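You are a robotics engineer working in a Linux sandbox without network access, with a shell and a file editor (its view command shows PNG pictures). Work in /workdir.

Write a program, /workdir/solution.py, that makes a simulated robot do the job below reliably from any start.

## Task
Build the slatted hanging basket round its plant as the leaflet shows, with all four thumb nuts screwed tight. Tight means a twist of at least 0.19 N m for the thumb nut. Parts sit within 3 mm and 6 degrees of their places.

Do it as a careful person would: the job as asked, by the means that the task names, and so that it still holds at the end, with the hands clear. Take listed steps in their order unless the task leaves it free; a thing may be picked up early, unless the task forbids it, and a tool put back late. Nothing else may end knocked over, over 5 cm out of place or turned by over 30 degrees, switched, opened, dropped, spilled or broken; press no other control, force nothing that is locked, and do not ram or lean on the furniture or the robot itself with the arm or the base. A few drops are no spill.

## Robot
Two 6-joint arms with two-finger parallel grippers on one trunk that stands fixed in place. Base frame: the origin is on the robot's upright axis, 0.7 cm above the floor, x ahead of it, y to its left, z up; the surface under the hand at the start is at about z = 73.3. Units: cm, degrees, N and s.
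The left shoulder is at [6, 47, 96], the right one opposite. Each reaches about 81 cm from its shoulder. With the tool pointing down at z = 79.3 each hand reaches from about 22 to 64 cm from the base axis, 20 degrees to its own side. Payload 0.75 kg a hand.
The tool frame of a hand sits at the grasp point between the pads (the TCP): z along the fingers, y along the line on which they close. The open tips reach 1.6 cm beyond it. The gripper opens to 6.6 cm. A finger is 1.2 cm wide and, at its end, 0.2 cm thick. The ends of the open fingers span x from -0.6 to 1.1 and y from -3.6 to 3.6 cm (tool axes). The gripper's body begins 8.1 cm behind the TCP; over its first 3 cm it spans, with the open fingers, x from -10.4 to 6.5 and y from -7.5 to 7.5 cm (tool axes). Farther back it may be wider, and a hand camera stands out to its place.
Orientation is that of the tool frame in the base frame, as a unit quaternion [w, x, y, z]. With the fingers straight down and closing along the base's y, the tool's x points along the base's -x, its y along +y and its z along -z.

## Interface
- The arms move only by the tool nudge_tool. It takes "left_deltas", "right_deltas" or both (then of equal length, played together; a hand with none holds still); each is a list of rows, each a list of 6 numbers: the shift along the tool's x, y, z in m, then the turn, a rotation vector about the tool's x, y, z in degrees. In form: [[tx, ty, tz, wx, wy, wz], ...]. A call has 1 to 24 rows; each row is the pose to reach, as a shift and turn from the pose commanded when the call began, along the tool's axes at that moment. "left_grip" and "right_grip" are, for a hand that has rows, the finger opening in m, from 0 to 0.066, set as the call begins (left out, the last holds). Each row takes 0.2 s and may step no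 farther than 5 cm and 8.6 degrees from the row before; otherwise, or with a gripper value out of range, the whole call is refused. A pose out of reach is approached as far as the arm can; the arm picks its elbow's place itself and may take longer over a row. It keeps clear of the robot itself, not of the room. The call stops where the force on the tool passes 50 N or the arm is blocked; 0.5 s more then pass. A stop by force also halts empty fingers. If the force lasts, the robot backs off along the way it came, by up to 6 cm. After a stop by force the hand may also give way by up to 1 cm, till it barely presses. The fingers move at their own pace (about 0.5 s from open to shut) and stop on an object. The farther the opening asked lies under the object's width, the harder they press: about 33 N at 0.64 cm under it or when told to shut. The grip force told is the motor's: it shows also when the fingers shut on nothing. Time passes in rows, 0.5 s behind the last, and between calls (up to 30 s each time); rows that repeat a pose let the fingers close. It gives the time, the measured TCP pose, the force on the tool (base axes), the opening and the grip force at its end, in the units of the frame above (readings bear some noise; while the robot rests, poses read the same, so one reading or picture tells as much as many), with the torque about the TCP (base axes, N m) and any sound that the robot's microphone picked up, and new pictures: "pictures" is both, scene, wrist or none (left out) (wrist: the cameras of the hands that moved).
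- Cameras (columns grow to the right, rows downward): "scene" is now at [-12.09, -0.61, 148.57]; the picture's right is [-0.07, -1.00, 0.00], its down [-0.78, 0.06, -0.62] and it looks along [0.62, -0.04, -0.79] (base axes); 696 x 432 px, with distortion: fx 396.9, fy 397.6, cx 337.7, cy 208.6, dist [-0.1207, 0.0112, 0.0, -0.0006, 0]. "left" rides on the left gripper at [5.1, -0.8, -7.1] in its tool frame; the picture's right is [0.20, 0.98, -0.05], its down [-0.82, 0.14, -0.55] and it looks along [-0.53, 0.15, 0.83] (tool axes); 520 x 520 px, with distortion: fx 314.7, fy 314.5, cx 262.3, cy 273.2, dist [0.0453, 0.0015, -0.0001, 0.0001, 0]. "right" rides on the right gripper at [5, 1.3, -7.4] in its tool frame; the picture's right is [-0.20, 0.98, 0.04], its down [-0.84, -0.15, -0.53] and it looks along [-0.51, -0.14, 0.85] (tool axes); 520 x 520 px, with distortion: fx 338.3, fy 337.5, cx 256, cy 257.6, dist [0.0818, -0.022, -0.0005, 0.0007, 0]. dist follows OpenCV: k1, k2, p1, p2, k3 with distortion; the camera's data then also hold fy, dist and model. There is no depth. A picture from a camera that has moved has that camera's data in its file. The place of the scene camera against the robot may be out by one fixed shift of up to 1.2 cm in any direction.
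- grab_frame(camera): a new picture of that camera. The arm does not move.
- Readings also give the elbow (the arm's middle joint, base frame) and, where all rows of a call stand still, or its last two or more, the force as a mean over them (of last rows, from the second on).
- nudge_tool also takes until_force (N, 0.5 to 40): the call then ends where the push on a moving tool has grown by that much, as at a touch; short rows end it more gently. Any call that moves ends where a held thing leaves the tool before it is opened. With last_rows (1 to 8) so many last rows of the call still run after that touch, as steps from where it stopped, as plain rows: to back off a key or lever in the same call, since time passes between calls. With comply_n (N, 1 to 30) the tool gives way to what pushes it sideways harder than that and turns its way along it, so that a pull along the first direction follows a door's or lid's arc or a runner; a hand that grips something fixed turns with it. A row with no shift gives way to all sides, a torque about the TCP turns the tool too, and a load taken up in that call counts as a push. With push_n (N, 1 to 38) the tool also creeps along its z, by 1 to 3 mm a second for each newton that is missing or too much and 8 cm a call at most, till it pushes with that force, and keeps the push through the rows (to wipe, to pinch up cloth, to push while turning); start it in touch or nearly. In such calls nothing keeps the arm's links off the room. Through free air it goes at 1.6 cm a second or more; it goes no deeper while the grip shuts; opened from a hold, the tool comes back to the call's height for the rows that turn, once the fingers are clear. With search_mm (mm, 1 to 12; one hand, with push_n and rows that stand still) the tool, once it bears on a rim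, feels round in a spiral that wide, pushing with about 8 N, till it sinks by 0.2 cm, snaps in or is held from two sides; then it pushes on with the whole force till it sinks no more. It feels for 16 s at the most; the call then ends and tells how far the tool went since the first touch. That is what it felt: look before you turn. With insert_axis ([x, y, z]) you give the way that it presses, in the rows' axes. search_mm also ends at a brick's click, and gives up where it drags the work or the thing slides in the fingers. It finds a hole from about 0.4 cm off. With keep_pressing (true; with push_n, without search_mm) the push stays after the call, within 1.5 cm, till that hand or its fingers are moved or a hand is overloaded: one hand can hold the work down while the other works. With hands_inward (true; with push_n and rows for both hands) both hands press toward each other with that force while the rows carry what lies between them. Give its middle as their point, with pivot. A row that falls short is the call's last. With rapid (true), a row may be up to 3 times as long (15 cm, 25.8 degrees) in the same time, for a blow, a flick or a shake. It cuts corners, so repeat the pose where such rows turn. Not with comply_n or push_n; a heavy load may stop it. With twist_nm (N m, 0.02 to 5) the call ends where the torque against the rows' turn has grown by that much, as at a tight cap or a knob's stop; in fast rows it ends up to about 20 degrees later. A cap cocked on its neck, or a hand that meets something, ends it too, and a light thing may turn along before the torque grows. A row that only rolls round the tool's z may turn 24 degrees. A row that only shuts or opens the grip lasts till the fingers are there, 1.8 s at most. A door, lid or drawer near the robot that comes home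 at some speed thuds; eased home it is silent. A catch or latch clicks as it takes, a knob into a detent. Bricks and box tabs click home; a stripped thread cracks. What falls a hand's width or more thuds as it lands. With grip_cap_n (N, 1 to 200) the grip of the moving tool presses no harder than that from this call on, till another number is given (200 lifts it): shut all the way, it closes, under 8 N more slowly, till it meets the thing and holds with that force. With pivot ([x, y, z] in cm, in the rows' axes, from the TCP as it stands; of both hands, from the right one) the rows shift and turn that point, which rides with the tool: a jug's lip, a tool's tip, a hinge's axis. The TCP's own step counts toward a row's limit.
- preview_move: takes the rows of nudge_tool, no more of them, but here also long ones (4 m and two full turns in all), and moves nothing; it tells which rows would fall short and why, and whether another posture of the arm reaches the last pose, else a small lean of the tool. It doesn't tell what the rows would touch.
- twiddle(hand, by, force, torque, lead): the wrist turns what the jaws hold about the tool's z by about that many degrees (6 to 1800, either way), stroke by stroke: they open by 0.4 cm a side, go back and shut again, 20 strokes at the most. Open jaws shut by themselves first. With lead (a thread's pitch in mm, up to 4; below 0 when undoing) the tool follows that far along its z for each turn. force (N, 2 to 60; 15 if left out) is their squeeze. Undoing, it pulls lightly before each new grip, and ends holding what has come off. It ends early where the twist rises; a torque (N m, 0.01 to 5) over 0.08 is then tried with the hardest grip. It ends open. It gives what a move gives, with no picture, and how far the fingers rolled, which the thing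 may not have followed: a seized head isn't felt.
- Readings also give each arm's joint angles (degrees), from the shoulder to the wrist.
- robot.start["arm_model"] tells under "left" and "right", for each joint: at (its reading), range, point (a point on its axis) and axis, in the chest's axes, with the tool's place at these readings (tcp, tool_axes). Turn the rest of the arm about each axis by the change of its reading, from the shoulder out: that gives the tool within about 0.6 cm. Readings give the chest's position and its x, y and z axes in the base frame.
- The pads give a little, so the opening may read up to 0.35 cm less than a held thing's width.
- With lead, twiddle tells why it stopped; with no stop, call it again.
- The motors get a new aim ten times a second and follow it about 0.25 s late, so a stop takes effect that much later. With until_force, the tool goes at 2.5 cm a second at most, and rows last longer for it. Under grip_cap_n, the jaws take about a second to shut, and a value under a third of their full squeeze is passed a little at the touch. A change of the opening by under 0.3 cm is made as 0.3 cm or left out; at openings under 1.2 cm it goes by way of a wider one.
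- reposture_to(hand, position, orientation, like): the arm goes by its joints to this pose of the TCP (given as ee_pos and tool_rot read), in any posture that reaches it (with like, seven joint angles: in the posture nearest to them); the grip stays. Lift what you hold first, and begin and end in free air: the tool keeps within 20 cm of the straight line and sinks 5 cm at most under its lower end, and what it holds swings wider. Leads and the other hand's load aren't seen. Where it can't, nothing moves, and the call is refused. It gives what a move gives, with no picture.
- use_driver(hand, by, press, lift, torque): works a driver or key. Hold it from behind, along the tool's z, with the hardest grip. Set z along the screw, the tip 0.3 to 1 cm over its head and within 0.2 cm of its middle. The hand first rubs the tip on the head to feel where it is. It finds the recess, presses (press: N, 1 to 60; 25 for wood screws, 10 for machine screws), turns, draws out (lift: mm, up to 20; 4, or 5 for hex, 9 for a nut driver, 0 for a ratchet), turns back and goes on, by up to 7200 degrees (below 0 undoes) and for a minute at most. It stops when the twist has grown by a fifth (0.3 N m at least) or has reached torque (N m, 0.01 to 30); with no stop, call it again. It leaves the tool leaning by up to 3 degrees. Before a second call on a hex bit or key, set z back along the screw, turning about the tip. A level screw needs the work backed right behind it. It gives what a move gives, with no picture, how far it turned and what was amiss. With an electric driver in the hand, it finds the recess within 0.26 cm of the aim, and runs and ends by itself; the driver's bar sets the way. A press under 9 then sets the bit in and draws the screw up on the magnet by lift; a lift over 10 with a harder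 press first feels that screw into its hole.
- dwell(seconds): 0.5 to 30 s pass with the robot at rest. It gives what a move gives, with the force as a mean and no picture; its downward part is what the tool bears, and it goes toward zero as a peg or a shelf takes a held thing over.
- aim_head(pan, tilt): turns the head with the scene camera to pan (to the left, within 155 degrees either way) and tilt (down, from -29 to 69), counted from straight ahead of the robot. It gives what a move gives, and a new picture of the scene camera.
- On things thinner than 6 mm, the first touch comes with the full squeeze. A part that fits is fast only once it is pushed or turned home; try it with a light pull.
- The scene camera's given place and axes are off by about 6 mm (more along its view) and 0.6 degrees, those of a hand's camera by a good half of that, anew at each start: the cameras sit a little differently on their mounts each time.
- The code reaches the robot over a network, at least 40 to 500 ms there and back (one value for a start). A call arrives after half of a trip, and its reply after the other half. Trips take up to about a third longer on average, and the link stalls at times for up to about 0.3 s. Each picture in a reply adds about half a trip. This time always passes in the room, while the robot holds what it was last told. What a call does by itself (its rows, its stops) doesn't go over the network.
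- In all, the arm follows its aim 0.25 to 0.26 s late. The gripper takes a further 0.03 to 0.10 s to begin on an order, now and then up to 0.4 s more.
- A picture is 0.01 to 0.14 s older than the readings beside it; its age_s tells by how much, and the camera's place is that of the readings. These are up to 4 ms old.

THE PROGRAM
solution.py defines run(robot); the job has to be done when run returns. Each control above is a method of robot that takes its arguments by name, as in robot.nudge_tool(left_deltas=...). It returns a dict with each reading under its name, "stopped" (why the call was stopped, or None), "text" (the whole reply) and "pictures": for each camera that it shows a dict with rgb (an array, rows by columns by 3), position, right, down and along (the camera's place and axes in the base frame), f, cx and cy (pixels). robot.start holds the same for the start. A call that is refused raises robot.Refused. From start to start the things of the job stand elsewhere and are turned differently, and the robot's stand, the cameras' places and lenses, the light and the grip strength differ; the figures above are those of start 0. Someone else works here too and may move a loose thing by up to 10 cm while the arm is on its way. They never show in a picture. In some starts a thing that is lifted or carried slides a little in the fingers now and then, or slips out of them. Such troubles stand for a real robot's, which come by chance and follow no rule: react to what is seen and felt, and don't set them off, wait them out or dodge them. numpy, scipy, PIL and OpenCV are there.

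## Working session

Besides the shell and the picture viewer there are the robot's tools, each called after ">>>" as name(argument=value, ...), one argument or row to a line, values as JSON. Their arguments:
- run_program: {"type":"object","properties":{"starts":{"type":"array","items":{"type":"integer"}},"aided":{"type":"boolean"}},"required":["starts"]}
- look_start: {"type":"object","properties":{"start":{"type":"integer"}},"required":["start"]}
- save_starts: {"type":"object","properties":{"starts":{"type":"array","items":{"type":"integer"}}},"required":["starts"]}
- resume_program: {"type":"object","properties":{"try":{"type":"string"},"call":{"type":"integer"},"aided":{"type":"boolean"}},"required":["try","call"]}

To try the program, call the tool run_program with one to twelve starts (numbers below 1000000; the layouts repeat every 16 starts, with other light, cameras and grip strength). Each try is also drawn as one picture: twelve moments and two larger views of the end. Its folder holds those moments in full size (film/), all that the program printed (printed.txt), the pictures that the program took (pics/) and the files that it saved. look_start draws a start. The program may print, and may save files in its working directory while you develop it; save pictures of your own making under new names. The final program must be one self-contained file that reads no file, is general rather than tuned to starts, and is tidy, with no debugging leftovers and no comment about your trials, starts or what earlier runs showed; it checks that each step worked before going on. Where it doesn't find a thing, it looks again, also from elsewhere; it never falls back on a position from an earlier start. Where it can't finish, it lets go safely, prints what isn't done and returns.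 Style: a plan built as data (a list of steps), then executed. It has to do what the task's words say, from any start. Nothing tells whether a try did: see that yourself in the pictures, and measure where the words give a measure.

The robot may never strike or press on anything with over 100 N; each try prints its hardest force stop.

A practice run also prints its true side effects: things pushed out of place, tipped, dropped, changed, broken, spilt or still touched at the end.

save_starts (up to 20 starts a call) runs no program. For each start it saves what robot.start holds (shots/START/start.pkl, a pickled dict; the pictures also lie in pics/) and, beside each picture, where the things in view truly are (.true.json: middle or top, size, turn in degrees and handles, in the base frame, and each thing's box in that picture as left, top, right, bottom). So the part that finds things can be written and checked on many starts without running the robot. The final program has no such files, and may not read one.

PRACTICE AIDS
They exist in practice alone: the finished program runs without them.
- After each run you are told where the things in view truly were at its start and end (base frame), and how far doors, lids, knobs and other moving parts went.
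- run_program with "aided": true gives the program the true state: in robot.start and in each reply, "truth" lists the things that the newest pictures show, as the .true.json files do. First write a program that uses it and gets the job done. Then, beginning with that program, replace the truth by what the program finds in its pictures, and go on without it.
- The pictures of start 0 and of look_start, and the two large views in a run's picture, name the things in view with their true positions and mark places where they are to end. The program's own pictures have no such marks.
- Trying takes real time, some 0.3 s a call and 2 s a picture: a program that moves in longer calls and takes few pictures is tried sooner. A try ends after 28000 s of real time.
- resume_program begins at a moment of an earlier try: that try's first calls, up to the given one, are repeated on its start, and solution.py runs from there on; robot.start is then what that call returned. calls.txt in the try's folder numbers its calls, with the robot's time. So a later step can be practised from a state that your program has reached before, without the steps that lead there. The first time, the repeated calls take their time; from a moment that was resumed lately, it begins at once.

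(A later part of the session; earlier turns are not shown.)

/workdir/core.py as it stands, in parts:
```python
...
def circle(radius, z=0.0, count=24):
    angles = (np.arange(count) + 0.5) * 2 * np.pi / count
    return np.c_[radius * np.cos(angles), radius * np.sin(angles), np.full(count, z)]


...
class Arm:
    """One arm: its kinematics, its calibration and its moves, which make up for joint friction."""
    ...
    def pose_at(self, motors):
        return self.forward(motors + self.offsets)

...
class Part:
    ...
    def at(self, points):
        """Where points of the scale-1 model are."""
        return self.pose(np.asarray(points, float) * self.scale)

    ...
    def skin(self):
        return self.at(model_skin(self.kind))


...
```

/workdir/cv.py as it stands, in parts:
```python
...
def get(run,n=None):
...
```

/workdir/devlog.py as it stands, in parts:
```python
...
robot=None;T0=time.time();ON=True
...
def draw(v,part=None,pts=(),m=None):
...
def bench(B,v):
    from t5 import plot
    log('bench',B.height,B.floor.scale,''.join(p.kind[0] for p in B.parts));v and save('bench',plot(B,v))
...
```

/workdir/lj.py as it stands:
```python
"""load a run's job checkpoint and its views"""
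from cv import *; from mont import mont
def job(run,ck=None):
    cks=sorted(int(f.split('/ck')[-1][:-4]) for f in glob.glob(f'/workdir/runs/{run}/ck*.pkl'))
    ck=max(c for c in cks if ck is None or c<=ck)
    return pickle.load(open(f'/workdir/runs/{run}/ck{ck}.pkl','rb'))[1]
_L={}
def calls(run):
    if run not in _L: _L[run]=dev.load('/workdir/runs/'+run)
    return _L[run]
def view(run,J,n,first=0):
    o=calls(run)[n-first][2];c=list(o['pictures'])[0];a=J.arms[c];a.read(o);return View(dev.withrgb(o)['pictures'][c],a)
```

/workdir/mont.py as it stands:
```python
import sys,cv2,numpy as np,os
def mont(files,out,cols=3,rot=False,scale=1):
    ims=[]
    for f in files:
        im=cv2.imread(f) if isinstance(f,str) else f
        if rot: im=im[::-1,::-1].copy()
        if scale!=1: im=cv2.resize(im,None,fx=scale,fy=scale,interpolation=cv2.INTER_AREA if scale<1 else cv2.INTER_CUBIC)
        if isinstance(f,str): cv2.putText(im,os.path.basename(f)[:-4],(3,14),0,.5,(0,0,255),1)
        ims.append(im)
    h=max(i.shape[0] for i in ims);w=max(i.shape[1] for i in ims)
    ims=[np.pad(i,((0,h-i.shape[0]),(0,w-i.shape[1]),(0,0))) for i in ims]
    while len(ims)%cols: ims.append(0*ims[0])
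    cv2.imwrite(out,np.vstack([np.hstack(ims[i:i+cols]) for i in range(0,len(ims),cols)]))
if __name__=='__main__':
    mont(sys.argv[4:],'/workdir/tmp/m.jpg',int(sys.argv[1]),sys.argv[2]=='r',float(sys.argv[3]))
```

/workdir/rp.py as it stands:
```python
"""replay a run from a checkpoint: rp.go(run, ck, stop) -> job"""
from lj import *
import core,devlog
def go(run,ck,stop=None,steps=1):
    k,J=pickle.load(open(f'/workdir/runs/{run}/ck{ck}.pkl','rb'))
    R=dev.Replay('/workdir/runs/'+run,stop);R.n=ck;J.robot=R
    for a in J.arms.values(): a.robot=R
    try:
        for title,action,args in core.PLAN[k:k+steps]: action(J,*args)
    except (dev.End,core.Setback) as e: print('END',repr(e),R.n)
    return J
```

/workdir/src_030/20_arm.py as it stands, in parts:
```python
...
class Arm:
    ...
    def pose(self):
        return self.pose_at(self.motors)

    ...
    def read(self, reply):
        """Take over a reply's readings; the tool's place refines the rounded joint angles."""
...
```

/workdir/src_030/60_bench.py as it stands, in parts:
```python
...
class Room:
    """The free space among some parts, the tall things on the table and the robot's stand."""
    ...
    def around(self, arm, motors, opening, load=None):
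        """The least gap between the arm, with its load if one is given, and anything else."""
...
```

```bash
cd /workdir && grep -n "STEP\|SETBACK" runs/030_start85/log.txt | tail -14; awk '/STEP 20 /,0' runs/030_start85/log.txt | cut -c1-130 | head -130
```

```text
301:[497] === STEP 17 thread a strap of layer 7 on the rods t 1073.3 real 913
332:[554] === STEP 18 start nut 1 on its rod t 1178.8 real 1088
342:[570] === STEP 19 screw nut 1 tight t 1214.8 real 1145
370:[682] === STEP 20 start nut 2 on its rod t 1353.5 real 1582
401:[787] !!! SETBACK Setback("a nut doesn't go onto its rod")
402:[790] !!! SETBACK Setback('the right arm was stopped: stopped in row 20 (right hand): the held thing left the tool; the commanded pose is now the measured one')
435:[896] !!! SETBACK Setback("a nut doesn't go onto its rod")
472:[987] !!! SETBACK Setback("a nut doesn't go onto its rod")
505:[1122] === STEP 21 screw nut 2 tight t 2153.0 real 2627
508:[1123] !!! SETBACK Setback("a nut isn't on its rod")
516:[1160] !!! SETBACK Setback("the basket isn't where it was")
520:[1183] !!! SETBACK Setback("the basket isn't where it was")
524:[1206] !!! SETBACK Setback("the basket isn't where it was")
528:[1229] !!! SETBACK Setback("the basket isn't where it was")
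[682] === STEP 20 start nut 2 on its rod t 1353.5 real 1582
[682] TAKE nut [ 50.61 -49.02  73.48] 1.18 0.0 drop 1.18
[684] look nut share 0.88 [-0.06 -0.05  0.1 ] [0. 0. 0.] z 73.58
[685] look nut share 0.9 [-0.03 -0.01  0.02] [0. 0. 0.] z 73.6
[689] at grasp [-0.05 -0.01  0.05] [ 0.2 -0.3  2. ]
[690] gap 2.41 2.42
[691] hold nut share 0.94 [ 0.07 -0.02 -0.17] [ 0.    0.17 -0.  ]
[694] hold nut share 0.95 [ 0.01 -0.01 -0.01] [-0.16 -0.31  0.  ]
[694] basket 0.7 [0.1  0.07 0.09] [-0.19  0.2   0.2 ]
[706] pressed [0.22 0.41 0.01] [ 2.   4.1 12.8] -160 160
[709] hold nut share 0.92 [0.   0.01 0.01] [ 0.05 -0.09 -0.  ]
[709] basket 0.7 [-0.04 -0.03  0.06] [-0.25  0.27  0.02]
[711] pressed [0.24 0.44 0.05] [ 2.5  4.4 12.3] -160 160
[714] hold nut share 0.93 [-0.  0.  0.] [ 0.2  -0.07 -0.  ]
[714] basket 0.64 [ 0.05 -0.02  0.02] [-0.13  0.18  0.05]
[726] pressed [0.34 0.42 0.06] [ 3.8  5.3 13.9] -160 160
[729] hold nut share 0.92 [-0.01  0.01  0.01] [ 0.02  0.07 -0.  ]
[729] basket 0.72 [-0.02 -0.01  0.05] [-0.14  0.22  0.06]
[741] pressed [ 0.17  0.49 -0.05] [ 2.3  5.4 16.1] -160 160
[744] hold nut share 0.92 [ 0.   -0.01 -0.  ] [ 0.04 -0.2   0.  ]
[744] basket 0.67 [-0.03 -0.01  0.08] [-0.24  0.28  0.23]
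[747] pressed [ 0.24  0.42 -0.02] [ 1.   4.5 12. ] -160 160
[750] hold nut share 0.93 [ 0.01  0.01 -0.01] [ 0.04 -0.06 -0.  ]
[750] basket 0.66 [ 0.02 -0.02  0.07] [-0.18  0.1  -0.01]
[762] pressed [0.23 0.29 0.11] [ 1.3  4.9 12.7] -160 160
[765] hold nut share 0.93 [-0.01 -0.01  0.  ] [ 0.05  0.17 -0.  ]
[765] basket 0.66 [0.01 0.01 0.1 ] [-0.17  0.18 -0.07]
[771] pressed [0.12 0.47 0.01] [2.1 2.7 9.1] -160 160
[774] hold nut share 0.93 [ 0.01  0.   -0.  ] [-0.05 -0.13  0.  ]
[774] basket 0.63 [-0.08 -0.06  0.03] [-0.24 -0.11  0.58]
[786] pressed [0.1  0.44 0.08] [ 3.3  6.9 17.6] -160 160
[787] !!! SETBACK Setback("a nut doesn't go onto its rod")
[790] !!! SETBACK Setback('the right arm was stopped: stopped in row 20 (right hand): the held thing left the tool; the commanded 
[811] find basket 1 0.75 [ 0.06  0.01 -0.04] -0.12
[811] bench 73.62 0.98 pbbbbwwwbbbbwssnfnnn
[811] TAKE nut [ 49.83 -49.13  73.49] 1.18 0.0 drop 1.18
[812] look nut share 0.91 [-0.11 -0.03  0.01] [0. 0. 0.] z 73.5
[813] look nut share 0.93 [-0.03 -0.    0.08] [0. 0. 0.] z 73.58
[820] at grasp [-0.04  0.    0.03] [ 0.7  0.  -2.7]
[821] gap 2.37 2.42
[822] hold nut share 0.95 [ 0.07 -0.03 -0.15] [-0.03  0.05  0.  ]
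[825] hold nut share 0.87 [-0.01  0.   -0.15] [0.1  1.02 0.  ]
[825] basket 0.65 [0.05 0.03 0.07] [-0.2   0.1  -0.29]
[837] pressed [ 0.25  0.38 -0.08] [ 2.3  4.2 10.5] -160 160
[840] hold nut share 0.94 [ 0.   -0.   -0.01] [-0.02  0.22 -0.  ]
[840] basket 0.67 [0.01 0.01 0.11] [-0.29  0.33 -0.06]
[842] pressed [ 0.1   0.4  -0.13] [1.5 3.3 8.3] -160 160
[845] hold nut share 0.92 [-0.  0.  0.] [0.03 0.05 0.  ]
[845] basket 0.65 [-0.01  0.    0.05] [-0.29  0.26  0.05]
[855] pressed [ 0.18  0.39 -0.04] [3.5 3.3 9.1] -160 160
[858] hold nut share 0.93 [-0.   -0.01  0.  ] [0.01 0.01 0.  ]
[858] basket 0.66 [ 0.01 -0.02  0.09] [-0.34  0.41 -0.06]
[863] pressed [ 0.12  0.37 -0.05] [2.  3.7 7.8] -160 160
[866] hold nut share 0.92 [ 0.  0. -0.] [-0.1  -0.08 -0.  ]
[866] basket 0.65 [-0.    0.    0.05] [-0.23  0.28  0.14]
[869] pressed [ 0.15  0.46 -0.08] [ 1.8  2.8 11.7] -160 160
[872] hold nut share 0.92 [-0.   -0.    0.01] [-0.09 -0.03 -0.  ]
[872] basket 0.68 [-0.01  0.01  0.11] [-0.34  0.29 -0.04]
[874] pressed [0.16 0.24 0.  ] [2.2 2.9 8.2] -160 160
[877] hold nut share 0.92 [ 0.01  0.   -0.02] [ 0.03 -0.16  0.  ]
[877] basket 0.65 [-0.02 -0.03  0.05] [-0.26  0.31 -0.07]
[889] pressed [ 0.05  0.44 -0.1 ] [ 1.2  3.5 10.1] -160 160
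[892] hold nut share 0.91 [-0.01 -0.    0.02] [-0.    0.04 -0.  ]
[892] basket 0.62 [-0.01 -0.04  0.02] [-0.13  0.15  0.25]
[895] pressed [0.24 0.33 0.05] [ 1.8  4.3 10.2] -160 160
[896] !!! SETBACK Setback("a nut doesn't go onto its rod")
[901] lower 0.0 [-0.04  0.02 -0.13] [ 1.1 -0.6  1.1]
[902] lower -0.25 [-0.    0.   -0.22] [ 0.9 -0.4  5.6]
[903] lower -0.5 [ 0.01 -0.   -0.23] [-2.2 -0.3  9.4]
[904] lower -0.75 [ 0.04 -0.01 -0.28] [-8.8  0.5 11.2]
[924] find basket 1 0.73 [ 0.07 -0.   -0.04] 0.08
[924] bench 73.62 0.98 pbbbbwwwbbbbwssnfnnn
[924] TAKE nut [ 50.54 -48.99  73.41] 1.18 0.0 drop 1.18
[925] look nut share 0.9 [-0.1   0.01  0.08] [0. 0. 0.] z 73.48
[926] look nut share 0.91 [-0.05 -0.04  0.11] [0. 0. 0.] z 73.59
[928] at grasp [ 0.03 -0.01  0.07] [-2.3 -0.7  1.7]
[929] gap 2.37 2.42
[930] hold nut share 0.95 [ 0.05 -0.03 -0.18] [0.03 0.09 0.  ]
[933] hold nut share 0.9 [0.   0.   0.01] [ 0.12 -0.38  0.  ]
[933] basket 0.63 [0.03 0.06 0.08] [-0.17  0.2  -0.22]
[936] pressed [0.19 0.39 0.04] [ 2.9  3.5 11.4] -160 160
[939] hold nut share 0.95 [ 0.    0.   -0.01] [ 0.09  0.09 -0.  ]
[939] basket 0.68 [0.01 0.01 0.07] [-0.13  0.2   0.  ]
[941] pressed [0.21 0.36 0.05] [ 2.   3.3 10.7] -160 160
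[944] hold nut share 0.94 [-0.03 -0.   -0.2 ] [ 0.06  1.63 -0.01]
[944] basket 0.64 [-0.02 -0.02  0.05] [-0.3   0.13  0.14]
[949] pressed [ 0.24  0.41 -0.04] [ 2.   4.  11.1] -160 160
[952] hold nut share 0.94 [ 0. -0. -0.] [-0.01  0.19 -0.  ]
[952] basket 0.63 [-0.02 -0.04  0.08] [-0.37  0.21  0.12]
[955] pressed [ 0.09  0.41 -0.03] [ 1.2  4.  10.2] -160 160
[958] hold nut share 0.94 [-0.01  0.    0.01] [-0.05  0.03 -0.  ]
[958] basket 0.59 [ 0.   -0.04 -0.03] [-0.19 -0.    0.07]
[961] pressed [0.24 0.48 0.02] [ 1.7  3.2 11.6] -160 160
[964] hold nut share 0.94 [-0.  0. -0.] [-0.    0.18 -0.  ]
[964] basket 0.67 [0.02 0.1  0.09] [-0.14  0.26 -0.2 ]
[966] pressed [ 0.21  0.28 -0.04] [1.1 3.3 9.8] -160 160
[969] hold nut share 0.92 [ 0.01 -0.01  0.  ] [-0.04 -0.26 -0.  ]
[969] basket 0.67 [-0.02 -0.02  0.09] [-0.28  0.28  0.13]
[971] pressed [ 0.16  0.43 -0.09] [1.4 3.7 8.3] -160 160
[974] hold nut share 0.92 [ 0.  0. -0.] [ 0.02 -0.08  0.  ]
[974] basket 0.6 [-0.02 -0.04  0.02] [-0.09  0.31  0.06]
[986] pressed [ 0.12  0.45 -0.1 ] [ 2.4  5.6 14.7] -160 160
[987] !!! SETBACK Setback("a nut doesn't go onto its rod")
[992] lower 0.0 [-0.02 -0.12 -0.14] [1.8 0.  7. ]
[993] lower -0.25 [-0.02 -0.1  -0.15] [-0.2 -1.8 10.8]
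[994] lower -0.5 [ 0.03 -0.1  -0.16] [-1.9 -1.4 13. ]
[1014] find basket 1 0.73 [ 0.05 -0.07 -0.11] 0.3
[1014] bench 73.62 0.98 pbbbbwwwbbbbwssnfnnn
[1014] TAKE nut [ 50.5  -49.04  73.44] 1.18 0.0 drop 1.18
[1015] look nut share 0.89 [-0.04 -0.05  0.1 ] [0. 0. 0.] z 73.54
[1016] look nut share 0.92 [-0.03 -0.02  0.03] [0. 0. 0.] z 73.57
[1021] at grasp [0.09 0.02 0.13] [ 3.4  0.3 -2.4]
[1022] gap 2.37 2.42
[1023] hold nut share 0.95 [ 0.06 -0.03 -0.17] [-0.   -0.15  0.  ]
[1026] hold nut share 0.91 [ 0.01  0.   -0.01] [ 0.1  -0.21 -0.  ]
[1026] basket 0.68 [0.05 0.04 0.1 ] [-0.26  0.14 -0.01]
[1028] pressed [0.16 0.41 0.07] [ 1.8  3.4 11.5] -160 160
[1031] hold nut share 0.94 [-0.01  0.01  0.01] [ 0.12  0.19 -0.  ]
[1031] basket 0.65 [-0.02 -0.03  0.07] [-0.19  0.21 -0.06]
[1043] pressed [ 0.21  0.5  -0.19] [ 1.2  3.5 14.6] -160 160
[1046] hold nut share 0.91 [ 0.   -0.    0.07] [-0.06 -0.97  0.  ]
[1046] basket 0.69 [ 0.02 -0.01  0.09] [-0.18  0.3   0.06]
[1058] pressed [0.2  0.46 0.02] [ 3.3  6.1 17.5] -160 160
[1061] hold nut share 0.86 [-0.01  0.    0.04] [-0.02 -0.57  0.  ]
[1061] basket 0.63 [-0.07 -0.04  0.05] [-0.41 -0.09  0.81]
[1073] pressed [-0.03  0.46  0.19] [ 1.   7.  21.4] -160 160
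[1076] hold nut share 0.96 [ 0.01  0.   -0.03] [ 0.07  0.08 -0.  ]
[1076] basket 0.64 [ 0.11 -0.09 -0.01] [-0.31  0.22  0.29]
[1088] pressed [0.15 0.58 0.1 ] [ 0.7  6.  20.3] -160 160
[1091] hold nut share 0.91 [-0.   -0.    0.01] [ 0.03 -0.06 -0.  ]
```

```bash
cd /workdir && sed -n 498,530p runs/030_start85/log.txt | cut -c1-130; d=runs/030_start85/d; ls $d | sed -n '/^1100/,$p;/^11[0-9]/p' | sort -u| head -20 | tr '\n' ' '; python mont.py 3 n 1 $d/0694_basket0.jpg $d/0694_basket1.jpg $d/0694_hold.jpg $d/1123_nut.jpg $d/1123_basket0.jpg $d/1160_basket0.jpg; python - <<'E'
from lj import *
J=job('030_start85',682);a=J.arms['right'];C=calls('030_start85')
print(J.bench.floor.pose.p,J.bench.floor.pose.yaw,J.bench.floor.at(CORNERS+UP*ROD_TOP))
for n in range(694,712):
    a.read(C[n][2]);print(n,a.pose.p,a.motors,a.force,np.round(a.pose.yaw))
E
```

```text
[1088] pressed [0.15 0.58 0.1 ] [ 0.7  6.  20.3] -160 160
[1091] hold nut share 0.91 [-0.   -0.    0.01] [ 0.03 -0.06 -0.  ]
[1091] basket 0.67 [-0.1  -0.05  0.03] [-0.18 -0.04 -0.  ]
[1103] pressed [0.31 0.26 0.13] [-1.1  7.8 19.8] -160 160
[1106] hold nut share 0.92 [-0.01  0.01  0.  ] [ 0.09  0.2  -0.  ]
[1106] basket 0.7 [ 0.01 -0.12  0.06] [-0.18  0.14  0.39]
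[1118] pressed [ 0.3   0.3  -0.32] [ 3.2  6.3 15.2] -160 160
[1122] === STEP 21 screw nut 2 tight t 2153.0 real 2627
[1123] basket 0.65 [-0.2  -0.06 -0.02] [ 0.01 -0.06  0.04]
[1123] nut nut share 0.37 [ 0.01 -0.01  0.15] [0. 0. 0.]
[1123] !!! SETBACK Setback("a nut isn't on its rod")
[1144] find basket 1 0.78 [0.07 0.06 0.03] -0.48
[1144] bench 73.62 0.98 pbbbbwwwbbbbwssnnfnn
[1146] basket 0.68 [ 0.13  0.02 -0.  ] [ 0.26  0.2  -0.35]
[1150] basket 0.58 [ 0.    0.05 -0.01] [ 0.01  0.1  -0.02]
[1150] nut nut share 0.42 [ 0.01 -0.   -0.64] [0. 0. 0.]
[1158] stroke [] [0.2 1.2 0.5] [-0.56 -0.94 -1.63]
[1160] basket 0.34 [-7.43 -1.84  0.05] [ -0.2   -0.14 -52.92]
[1160] !!! SETBACK Setback("the basket isn't where it was")
[1181] find basket 20 0.39 [ 1.24 -0.52  0.22] -1.8
[1181] bench 73.62 0.98 pbbbbwwwbbbbwssnnfnn
[1183] basket 0.37 [ 0.01 -0.6   0.03] [ 0.08 -0.01 -0.76]
[1183] !!! SETBACK Setback("the basket isn't where it was")
[1204] find basket 20 0.43 [-0.14 -0.24 -0.04] -1.28
[1204] bench 73.62 0.98 pbbbbwwwbbbbwssnnfnn
[1206] basket 0.38 [-0.08 -0.59  0.05] [ 0.16 -0.1  -0.91]
[1206] !!! SETBACK Setback("the basket isn't where it was")
[1227] find basket 20 0.38 [ 0.51 -0.54  0.15] -1.53
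[1227] bench 73.62 0.98 pbbbbwwwbbbbwssnnfnn
[1229] basket 0.33 [ 0.03 -0.35 -0.01] [-0.2   0.05 -0.57]
[1229] !!! SETBACK Setback("the basket isn't where it was")
1106_basket0.jpg 1106_basket1.jpg 1106_hold.jpg 1123_basket0.jpg 1123_nut.jpg 1146_basket0.jpg 1146_basket1.jpg 1150_basket0.jpg 1150_nut.jpg 1160_basket0.jpg 1183_basket0.jpg 1183_basket1.jpg [ 39.32 -24.05  73.71] -3.5559546561818 [[ 45.5  -18.58  87.21]
 [ 33.74 -17.85  87.16]
 [ 33.01 -29.61  87.11]
 [ 44.77 -30.34  87.17]]
694 [ 33.76 -17.83  91.48] [  45.29   13.53  101.01    4.     63.89 -134.8 ] [1.8 1.5 2.2] 0.0
695 [ 33.89 -17.73  89.88] [  45.26   15.21  101.91    3.98   61.5  -135.4 ] [0.5 1.2 1.9] 1.0
696 [ 33.88 -17.77  89.84] [  45.25   15.21  101.98    3.98   61.48 -135.  ] [3.  3.3 1.3] 0.0
697 [ 33.89 -17.73  89.82] [  45.31   15.25  101.96    3.9    61.39 -135.1 ] [-0.9 -1.1  1.6] 1.0
698 [ 33.87 -17.73  89.8 ] [  45.28   15.27  101.98    3.99   61.4  -135.1 ] [4.4 4.3 4.4] 1.0
699 [ 33.89 -17.73  89.79] [  45.3    15.27  102.      3.9    61.32 -134.7 ] [5.2 4.5 3.2] 0.0
700 [ 33.87 -17.75  89.79] [  45.3    15.27  102.      3.9    61.41 -135.  ] [0.  0.1 2.1] 1.0
701 [ 33.86 -17.76  89.75] [  45.31   15.35  101.96    3.9    61.49 -135.  ] [-2.9 -2.   4.5] 1.0
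702 [ 33.87 -17.75  89.75] [  45.31   15.39  101.92    3.9    61.52 -135.  ] [-3.4 -1.4  4.3] 1.0
703 [ 33.87 -17.75  89.74] [  45.31   15.4   101.91    3.9    61.51 -135.  ] [-2.6 -1.5  4.6] 1.0
704 [ 33.87 -17.76  89.76] [  45.33   15.39  101.89    3.82   61.6  -135.  ] [1.  1.2 1.9] 1.0
705 [ 33.88 -17.76  89.73] [  45.33   15.49  101.79    3.81   61.69 -135.  ] [-2.8 -2.1  4.5] 1.0
706 [ 34.07 -17.41  89.42] [  45.39   15.6   102.3     4.     59.7  -134.8 ] [ 2.   4.1 12.8] 0.0
707 [ 34.05 -17.44  92.02] [  45.42   13.5    99.93    3.91   64.22 -134.6 ] [ 0.9  0.2 -4.2] 0.0
708 [ 42.16 -21.51  97.92] [  34.07   17.72   81.91    3.99   79.59 -145.9 ] [-5.  -3.7 -2.6] 0.0
709 [ 33.68 -17.95  91.5 ] [  45.37   13.62  100.85    3.78   64.53 -134.8 ] [ 1.  -0.1  1.5] 0.0
710 [ 33.78 -17.86  89.84] [  45.35   15.11  102.15    3.78   61.63 -134.9 ] [0.7 1.3 2.6] 1.0
711 [ 34.04 -17.41  89.42] [  45.41   15.41  102.6     4.01   59.29 -135.1 ] [ 2.5  4.4 12.3] 1.0
```

View /workdir/tmp/m.jpg

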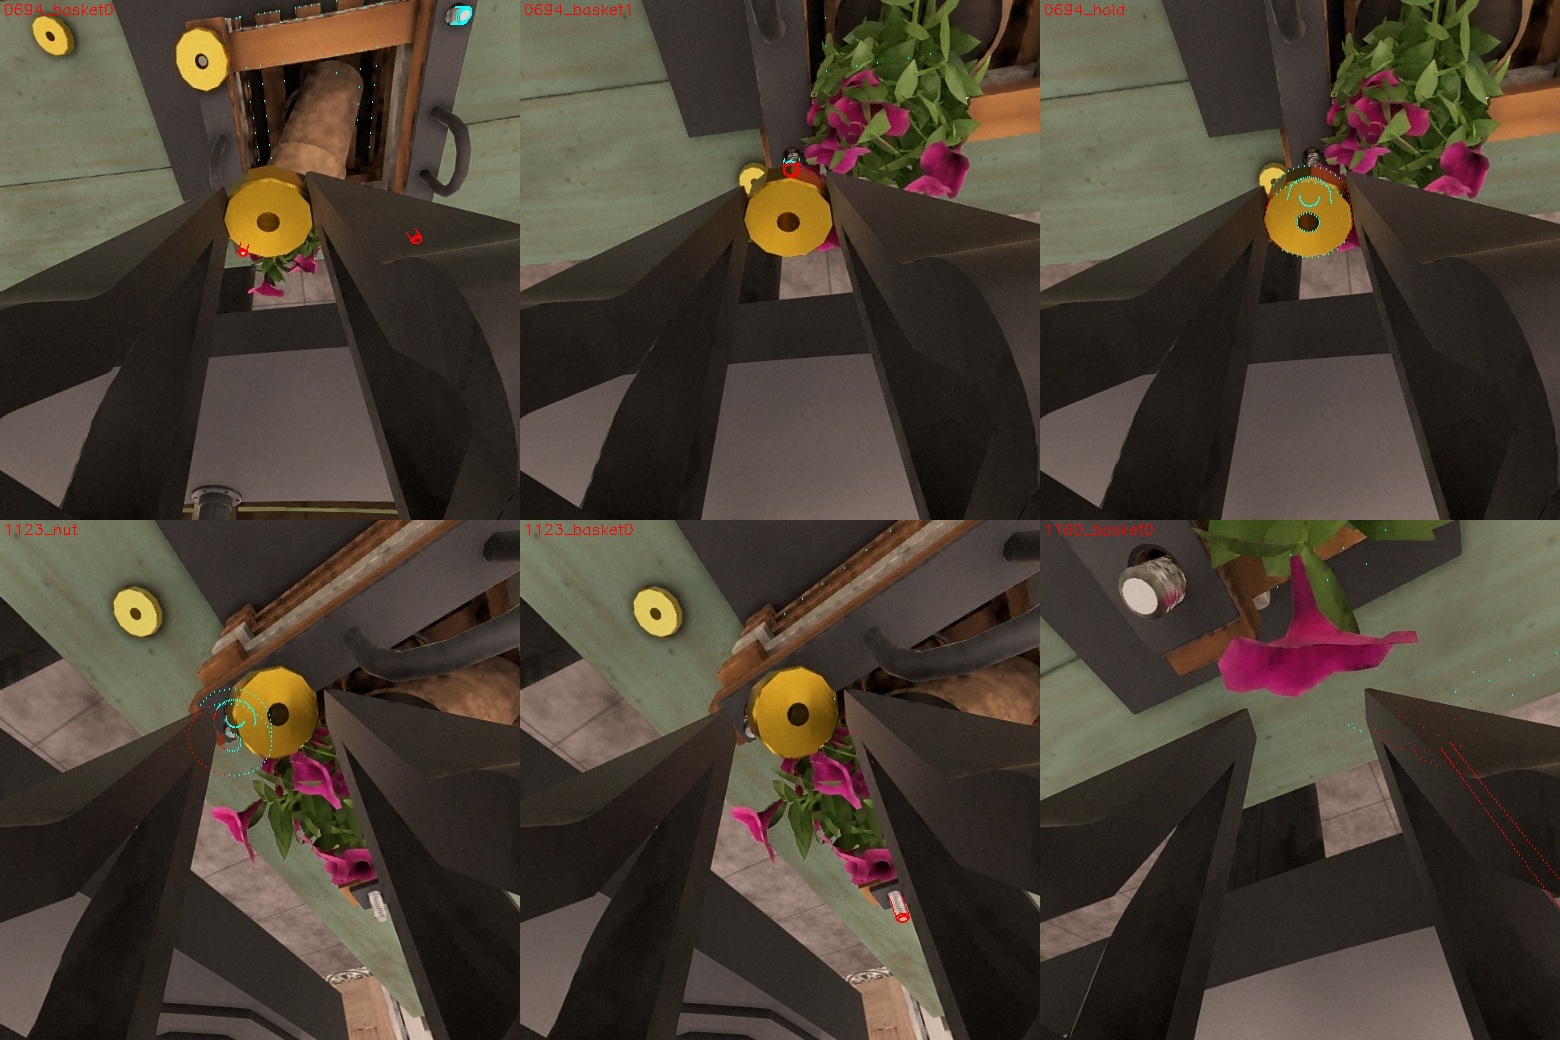

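```bash
cd /workdir && sed -n 7,19p runs/030_start85/log.txt | cut -c1-130; sed -n 301,370p runs/030_start85/log.txt | cut -c1-150; d=runs/030_start85/d; python mont.py 4 n 0.75 $(ls $d/*seat.jpg | sed -n '1p;13,15p') $(ls $d/*_nut.jpg | head -8)
```

```text
[40] look nut share 0.83 [ 0.01  0.02 -0.06] [0. 0. 0.] z 73.56
[45] at grasp [0.   0.03 0.03] [-1.1 -1.4  1.5]
[46] gap 2.41 2.42
[51] lower 0.0 [ 0.09 -0.09  0.02] [ 2.  -0.9  1.3]
[52] lower -0.25 [ 0.04 -0.08 -0.12] [-0.1 -0.7  4.2]
[53] lower -0.5 [ 0.16 -0.07 -0.13] [-7.3 -0.6  7.3]
[57] look floor share 0.95 [-0.01 -0.04  0.01] [0.05 0.04 0.1 ] z 73.72
[60] basket 0.83 [-0.06 -0.02 -0.03] [ 0.16 -0.23 -0.03]
[60] === STEP 2 stand the plant in its ring t 161.7 real 212
[60] TAKE plant [ 27.99 -19.11  73.57] 1.4 1.4 drop 0
[61] look plant share 0.76 [-0.03  0.08  0.03] [-1.19  0.19  0.  ] z 73.59
[62] look plant share 0.69 [-0.   -0.14  0.13] [ 1.41 -0.12 -0.  ] z 73.73
[65] at grasp [-0.07 -0.06  0.02] [ 0.3 -0.8  2.1]
[497] === STEP 17 thread a strap of layer 7 on the rods t 1073.3 real 913
[497] MOVE left strap 0 [52.52  2.47 73.27] to [30.6  -0.4  73.62] 90.0 1.0 1.0
[500] look strap share 0.8 [-0.14  0.06  0.03] [-0.09  0.2  -0.42] z 73.3
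[501] look strap share 0.79 [ 0.07 -0.01  0.07] [0.08 0.01 0.03] z 73.37
[505] at grasp [-0.06 -0.02  0.01] [-6.   4.6  1. ]
[506] gap 0.18 0.49
[510] lower 0.0 [ 0.04 -0.01 -0.01] [ 0.3 -0.9  0.9]
[511] lower -0.25 [-0.01 -0.07 -0.24] [-0.1 -0.2  1.3]
[512] lower -0.5 [-0.03 -0.03 -0.48] [-0.7  1.4  1.7]
[513] lower -0.75 [-0.   -0.08 -0.48] [-0.3  0.6  3.2]
[515] TAKE strap [30.6  -0.44 73.62] 1.26 0.0 drop 0
[519] look strap share 0.9 [-0.1  -0.03 -0.12] [-0.21 -0.    0.2 ] z 73.49
[520] look strap share 0.88 [ 0.01 -0.   -0.04] [-0.01 -0.01 -0.  ] z 73.45
[525] at grasp [ 0.12 -0.02  0.  ] [0.  1.7 0.6]
[526] gap 0.22 0.49
[527] hold strap share 0.92 [-0.16  0.03  0.  ] [ 0.31  0.25 -0.22]
[530] hold strap share 0.78 [0.19 0.04 0.22] [ 0.52 -1.08  0.46]
[530] basket 0.68 [-0.06  0.01  0.01] [-0.17  0.    0.45]
[541] settled [ 0.   -0.01  0.02  0.   -0.01 -0.03]
[542] depth 0.3 [-0.2   0.08  0.19 -0.2   0.09  0.17] [-2.3  0.9  6.1]
[543] depth 0.9 [-0.15  0.12  0.34 -0.16  0.13  0.35] [-2.5  1.2  5.7]
[543] hold strap share 1.0 [-0.54 -0.03  0.3 ] [-0.72  5.25 -0.5 ]
[546] hold strap share 0.96 [-0.02 -0.02 -0.05] [-0.15  0.57  0.07]
[546] basket 0.71 [0.21 0.17 0.  ] [-0.27 -0.1  -1.26]
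[548] settled [0.01 0.04 0.07 0.01 0.01 0.07]
[549] depth 0.3 [ 0.03 -0.04 -0.01  0.03 -0.04 -0.02] [1.4 0.3 0.3]
[550] depth 0.9 [ 0.02 -0.03 -0.01  0.02 -0.02 -0.03] [1.  1.1 1.7]
[550] hold strap share 1.0 [-0.04 -0.02 -0.07] [-0.34  0.37 -0.04]
[551] down 0 [-0.06  0.01  0.04] [ 3.9  4.4 -0.3]
[554] basket 0.79 [ 0.04  0.01 -0.  ] [-0.13 -0.12 -0.2 ]
[554] seat strap share 0.88 [-0.    0.03 -0.06] [0.03 0.57 0.11]
[554] === STEP 18 start nut 1 on its rod t 1178.8 real 1088
[554] TAKE nut [ 44.21 -40.13  73.41] 1.18 0.0 drop 1.18
[555] look nut share 0.93 [-0.11 -0.08  0.17] [0. 0. 0.] z 73.58
[556] look nut share 0.91 [-0.02  0.01  0.03] [0. 0. 0.] z 73.61
[558] at grasp [-0.03 -0.   -0.  ] [0.3 0.1 1.5]
[559] gap 2.44 2.42
[560] hold nut share 0.94 [ 0.07 -0.03 -0.19] [-0.11 -0.1  -0.  ]
[563] hold nut share 0.94 [ 0.02 -0.   -0.02] [-0.17 -0.2  -0.  ]
[563] basket 0.74 [-0.06  0.    0.05] [-0.08 -0.04 -0.24]
[566] pressed [ 0.01 -0.04 -0.62] [1.8 0.4 6.5] -160 160
[570] === STEP 19 screw nut 1 tight t 1214.8 real 1145
[571] basket 0.66 [-0.07 -0.13 -0.  ] [ 0.08 -0.02 -0.07]
[571] nut nut share 0.86 [-0.01 -0.01  0.48] [0. 0. 0.]
[583] stroke [0.06 0.06 0.05 0.04 0.04 0.04 0.04 0.04] [-0.1 -1.1 14.2] [-0.14 -0.3  -0.33]
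[585] basket 0.65 [-0.06  0.07 -0.02] [0.03 0.03 0.06]
[585] nut nut share 0.86 [-0.01 -0.    0.43] [0. 0. 0.]
[597] stroke [0.06 0.06 0.01 0.01 0.02 0.04 0.04 0.06] [ 0.9  0.1 13.2] [-0.12 -0.23 -0.29]
[599] basket 0.66 [-0.04  0.08 -0.03] [0.08 0.04 0.06]
[599] nut nut share 0.85 [-0.01 -0.    0.34] [0. 0. 0.]
[611] stroke [0.06 0.06 0.02 0.01 0.02 0.06 0.02 0.05] [2.4 2.2 9.3] [-0.14 -0.1  -0.43]
[613] basket 0.69 [ 0.06  0.05 -0.04] [0.08 0.01 0.32]
[613] nut nut share 0.87 [-0.01 -0.01  0.27] [0. 0. 0.]
[625] stroke [0.01 0.07 0.03 0.07 0.06 0.02 0.05 0.04] [ 2.1 -0.2 11.6] [-0.02 -0.13 -0.21]
[627] basket 0.63 [-0.08 -0.01 -0.02] [ 0.04  0.06 -0.39]
[627] nut nut share 0.87 [-0.   -0.02  0.16] [0. 0. 0.]
[638] stroke [0.05 0.06 0.04 0.02 0.01 0.06 0.01 0.08] [ 3.1  2.4 11.4] [-0.08 -0.14 -0.26]
[640] basket 0.64 [ 0.05 -0.01 -0.04] [ 0.11  0.1  -0.07]
[640] nut nut share 0.86 [ 0.01 -0.02  0.09] [0. 0. 0.]
[652] stroke [0.03 0.08 0.04 0.03 0.09 0.04 0.04 0.05] [-2.  -1.5 12.1] [-0.16 -0.31 -0.32]
[654] basket 0.68 [-0.12  0.1  -0.02] [ 0.02  0.15 -0.08]
[654] nut nut share 0.85 [ 0.   -0.01  0.02] [0. 0. 0.]
[666] stroke [0.03 0.04 0.04 0.07 0.12 0.37] [ 7.7  5.8 15.4] [-0.25 -0.19 -0.74]
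[668] basket 0.7 [-0.18 -0.14  0.02] [ 0.14 -0.04 -0.45]
[668] nut nut share 0.77 [-0.06 -0.05 -0.13] [0. 0. 0.]
[678] stroke [0.27 0.14 0.08 0.36 0.37] [ 2.4  4.4 10.9] [-0.41  0.14 -0.4 ]
[680] basket 0.63 [0.01 0.1  0.02] [ 0.02 -0.06 -5.53]
[680] nut nut share 0.86 [-0.02 -0.03 -0.04] [0. 0. 0.]
[682] TIGHT 0.37 -0.04
[682] === STEP 20 start nut 2 on its rod t 1353.5 real 1582
```

View /workdir/tmp/m.jpg

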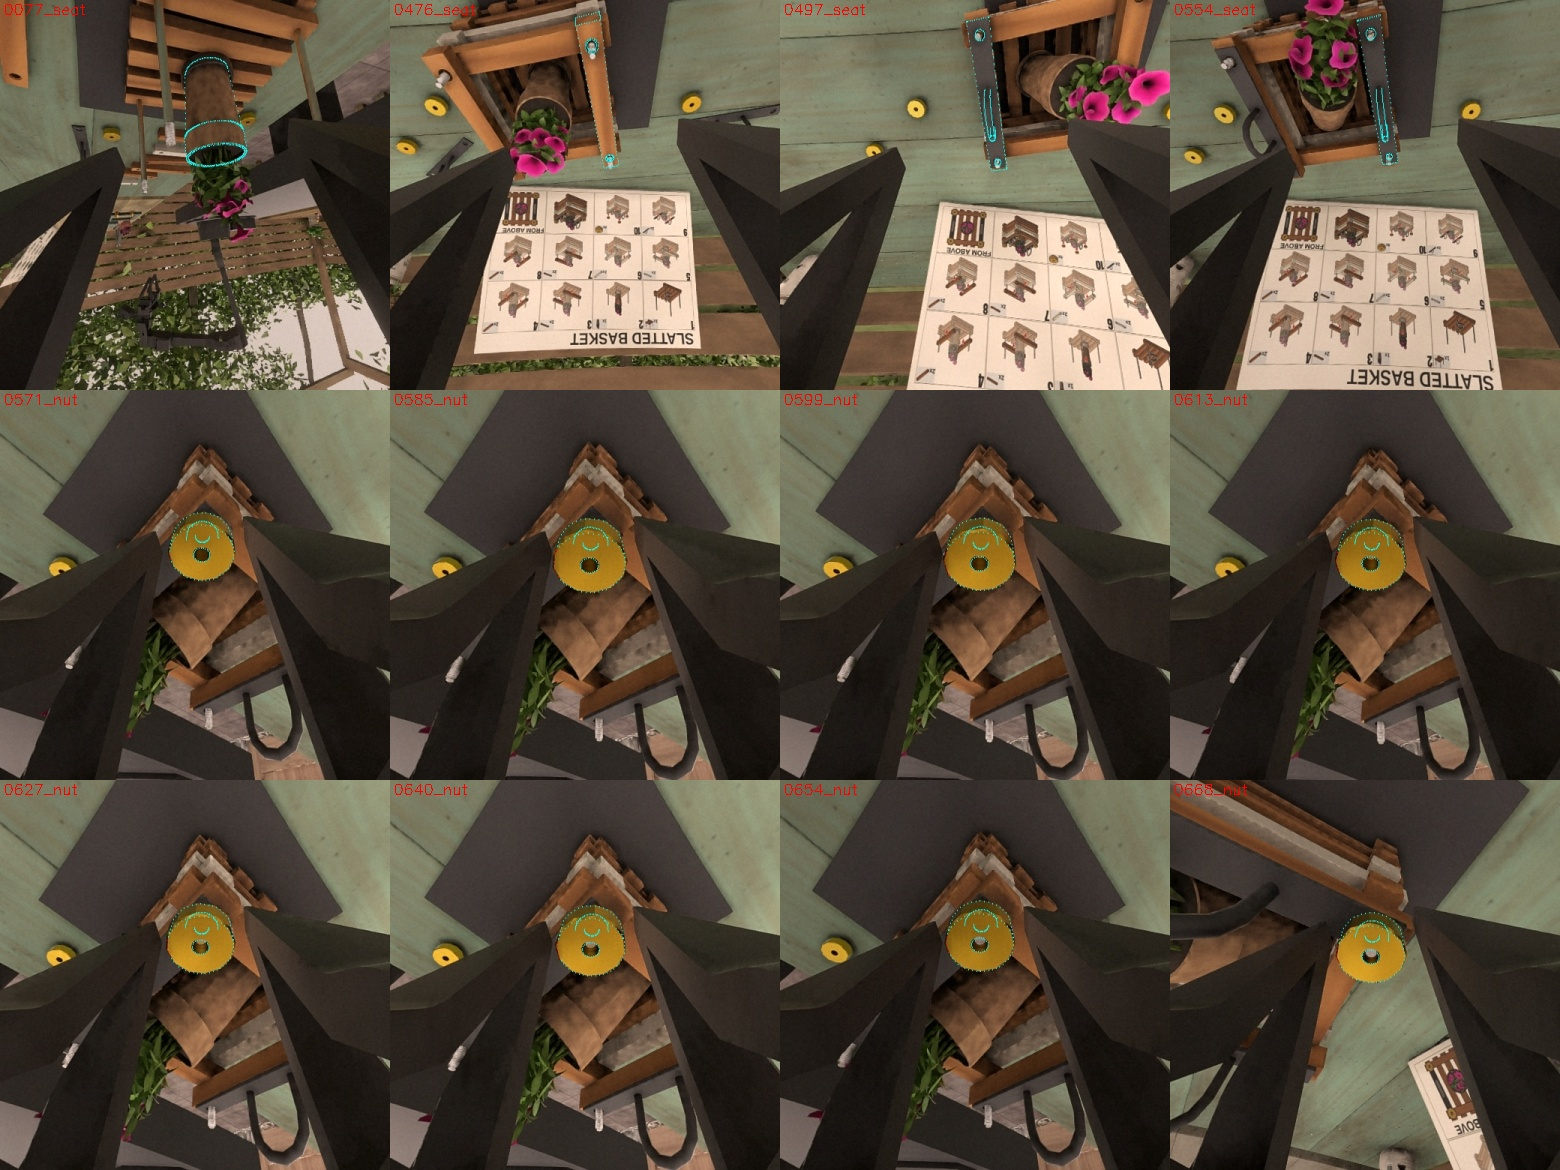

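```bash
cd /workdir && d=runs/030_start85/d; python mont.py 4 n 0.75 $d/0500_look.jpg $d/0519_look.jpg $d/0520_look.jpg $d/0527_hold.jpg $d/0530_basket0.jpg $d/0530_basket1.jpg $d/0546_basket0.jpg $d/0550_hold.jpg; python - <<'E'
from lj import *
J=job('030_start85',497);C=calls('030_start85')
B=J.bench;pl=[p for p in B.parts if p.kind=='plant'][0];print(pl.pose.p)
room=Room(B,[pl])
for n in range(497,555):
    name,kw,o=C[n]
    s='left' if 'left_deltas' in kw else 'right';a=J.arms[s];a.read(o)
    if len(kw.get(s+'_deltas',[]))>3: print(n,s,len(kw.get(s+'_deltas',[])),a.pose.p,a.motors.round(),a.force,round(room.around(a,a.motors,a.gap),1), 'SOUND' if 'sound' in o['text'] or 'thud' in o['text'] else '')
E
```

```text
[ 40.97 -23.18  76.29]
497 right 11 [ 38.28 -29.07 102.11] [28.  2. 95.  4. 81. 24.] [ 0.7 -0.7 -3.5] 5.7 
498 right 19 [ 29.79 -59.53 104.28] [-29. -12. 107.   4.  91.  -1.] [ 4.6 -1.2  1.5] 5.7 
499 left 20 [53.29 21.27 97.36] [-22.  29.  69. -20.  70.  54.] [-5.5  1.3 -0.9] 5.7 
500 left 11 [51.94 11.57 83.11] [-30.  44.  72. -30.  50.  74.] [ 1.3 -0.8  1.4] 5.7 
501 left 10 [52.17  3.96 79.71] [-37.  57.  54. -26.  53.  64.] [-7.9  5.4  0.7] 5.7 
503 left 5 [52.39  2.51 77.35] [-38.  62.  48. -25.  52.  63.] [-7.5  5.8  1.7] 5.6 
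507 left 4 [52.25  2.39 78.79] [-38.  61.  47. -25.  55.  62.] [ 7.1 -5.7 -3.5] 5.7 
508 left 17 [30.63 -0.52 79.93] [-58.  36.  95. -33.  27.  61.] [ 0.5 -0.7  0.7] 3.2 
509 left 4 [30.62 -0.52 78.01] [-58.  38.  95. -36.  25.  64.] [-0.6 -1.7  1.2] 2.7 
516 left 20 [43.91 31.01 99.63] [-18.   5.  98. -10.  67.  24.] [ 4.2 -1.9  0.7] 5.7 
517 left 17 [ 29.66  59.62 104.43] [ 27. -12. 107.   3.  92.  -1.] [3.9 1.7 0.8] 5.7 
518 right 20 [ 42.14 -21.9   99.31] [ 34.  18.  79.   4.  84. -22.] [-4.5 -2.5 -1.8] 4.8 
519 right 14 [30.52 -3.43 86.52] [ 59.  35.  76.   4.  68. -31.] [0.4 0.9 2. ] 5.7 
520 right 9 [30.51 -0.66 80.34] [ 61.  45.  71.   4.  63. -29.] [-2.8 -4.8  1. ] 4.7 
522 right 5 [30.69 -0.66 77.63] [ 61.  48.  71.   4.  60. -29.] [0.6 0.9 1.4] 3.0 
527 right 4 [30.46 -0.91 79.09] [ 61.  46.  71.   4.  63. -29.] [ 0.  -2.5 -2.9] 3.7 
528 right 20 [ 37.74 -20.87 101.14] [38. 11. 86.  4. 82. 34.] [4.1 3.9 1.2] 5.7 
530 right 10 [ 40.66 -17.33  93.51] [39. 22. 84.  4. 73. 36.] [2.3 1.5 3.6] 2.3 
531 right 5 [ 40.39 -17.3   91.46] [40. 23. 86.  4. 71. 36.] [1.8 1.7 4.1] 1.8 
543 right 4 [ 40.2  -17.23  90.4 ] [40. 24. 87.  4. 69. 36.] [-2.5  1.2  5.7] 1.7 
544 right 4 [ 40.25 -17.11  92.91] [40. 23. 84.  4. 73. 36.] [-0.7 -0.4 -3. ] 2.4 
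545 right 10 [ 36.59 -21.06 101.2 ] [40.  6. 92.  2. 77. 36.] [4.6 4.3 0.6] 5.7 
546 right 11 [ 40.52 -17.29  92.89] [41. 20. 88.  1. 67. 37.] [0.6 0.9 1.1] 2.1 
547 right 4 [ 40.92 -17.16  91.14] [41. 22. 89.  0. 64. 39.] [2.1 1.3 2.3] 1.8 
549 right 4 [ 40.91 -17.17  90.41] [41. 22. 90.  0. 63. 39.] [1.4 0.3 0.3] 1.6 
554 right 11 [ 36.3  -17.6  101.63] [45.  9. 87.  1. 77. 42.] [-0.6 -0.2 -3.1] 5.7 
```

View /workdir/tmp/m.jpg

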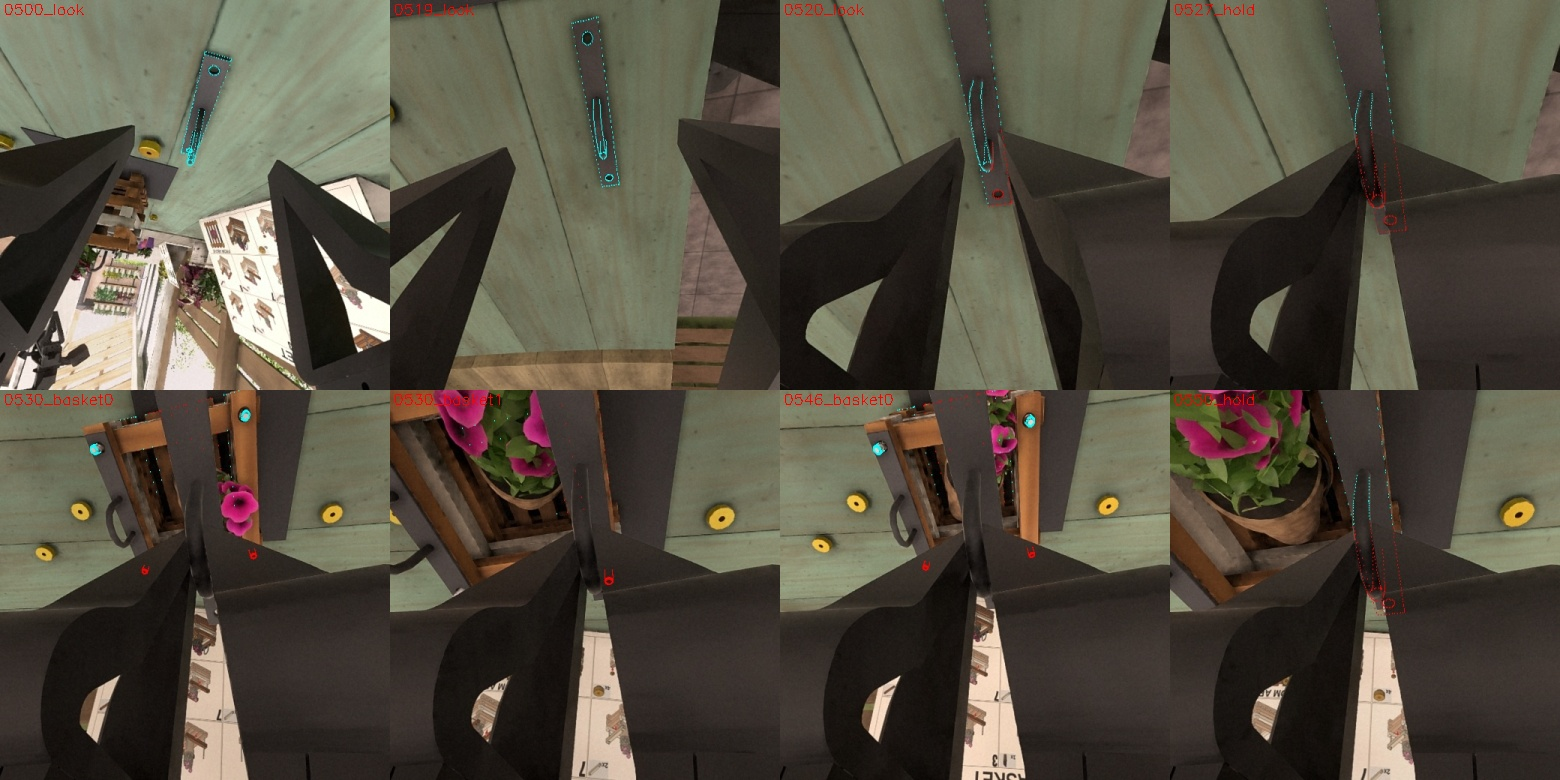

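```bash
cd /workdir && python - <<'E'
from lj import *
import rp,devlog
C=calls('030_start85')
J=job('030_start85',497)
B=J.bench;pl=[p for p in B.parts if p.kind=='plant'][0]
ims=[]
for n in (476,497,529,530,545,554):
    v=view('030_start85',J,n);ims.append(devlog.draw(v,pl,pl.at(circle(2.8,17,8))))
mont(ims,'tmp/m.jpg',3)
import core
orig=core.Arm.follow
def f(self,path,**k):
    H=JJ[0].hands[self] if JJ else None
    if self.robot.n in (527,529):
        h=[x for x in gc.get_objects() if isinstance(x,core.Builder) and x.arm is self][0]
        load=replace(h.part,pose=h.hold).skin();room=Room(h.bench,[p for p in h.bench.parts if p.kind=='plant'])
        for m in path: print(self.robot.n,self.pose_at(m).p,round(self.pose_at(m).yaw),round(room.around(self,m,self.gap,load),2))
    return orig(self,path,**k)
import gc;JJ=[]
core.Arm.follow=f
devlog.ON=False
rp.go('030_start85',497,531)
E
```

```text
527 [30.46 -0.91 79.09] -90 3.74
527 [30.46 -0.91 80.99] -90 5.25
527 [30.46 -0.91 82.88] -90 5.7
527 [30.46 -0.91 84.78] -90 5.7
527 [30.46 -0.91 84.78] -90 5.7
527 [31.64 -2.3  86.39] -97 5.7
527 [32.73 -3.76 87.95] -104 5.7
527 [33.71 -5.3  89.48] -111 5.7
527 [34.6  -6.89 90.96] -118 5.7
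527 [35.37 -8.54 92.41] -126 5.7
527 [ 36.04 -10.23  93.8 ] -133 5.7
527 [ 36.6  -11.96  95.16] -140 5.7
527 [ 37.05 -13.72  96.46] -147 5.7
527 [ 37.39 -15.5   97.72] -154 4.93
527 [ 37.61 -17.29  98.92] -162 3.61
527 [ 37.73 -19.09 100.07] -169 3.24
527 [ 37.73 -20.88 101.17] -176 4.17
527 [ 37.73 -20.88 101.17] -176 4.17
527 [ 37.73 -20.88 101.17] -176 4.17
529 [ 37.74 -20.87 101.14] -176 4.13
529 [ 37.74 -20.87 101.14] -176 4.13
529 [ 37.74 -20.87 101.14] -176 4.13
529 [ 39.22 -19.09  99.49] -176 2.56
529 [ 40.58 -17.35  97.65] -176 2.35
529 [ 40.58 -17.35  97.65] -176 2.35
529 [ 40.58 -17.35  95.53] -176 2.26
529 [ 40.58 -17.35  93.42] -176 2.26
END End('end') 532
```

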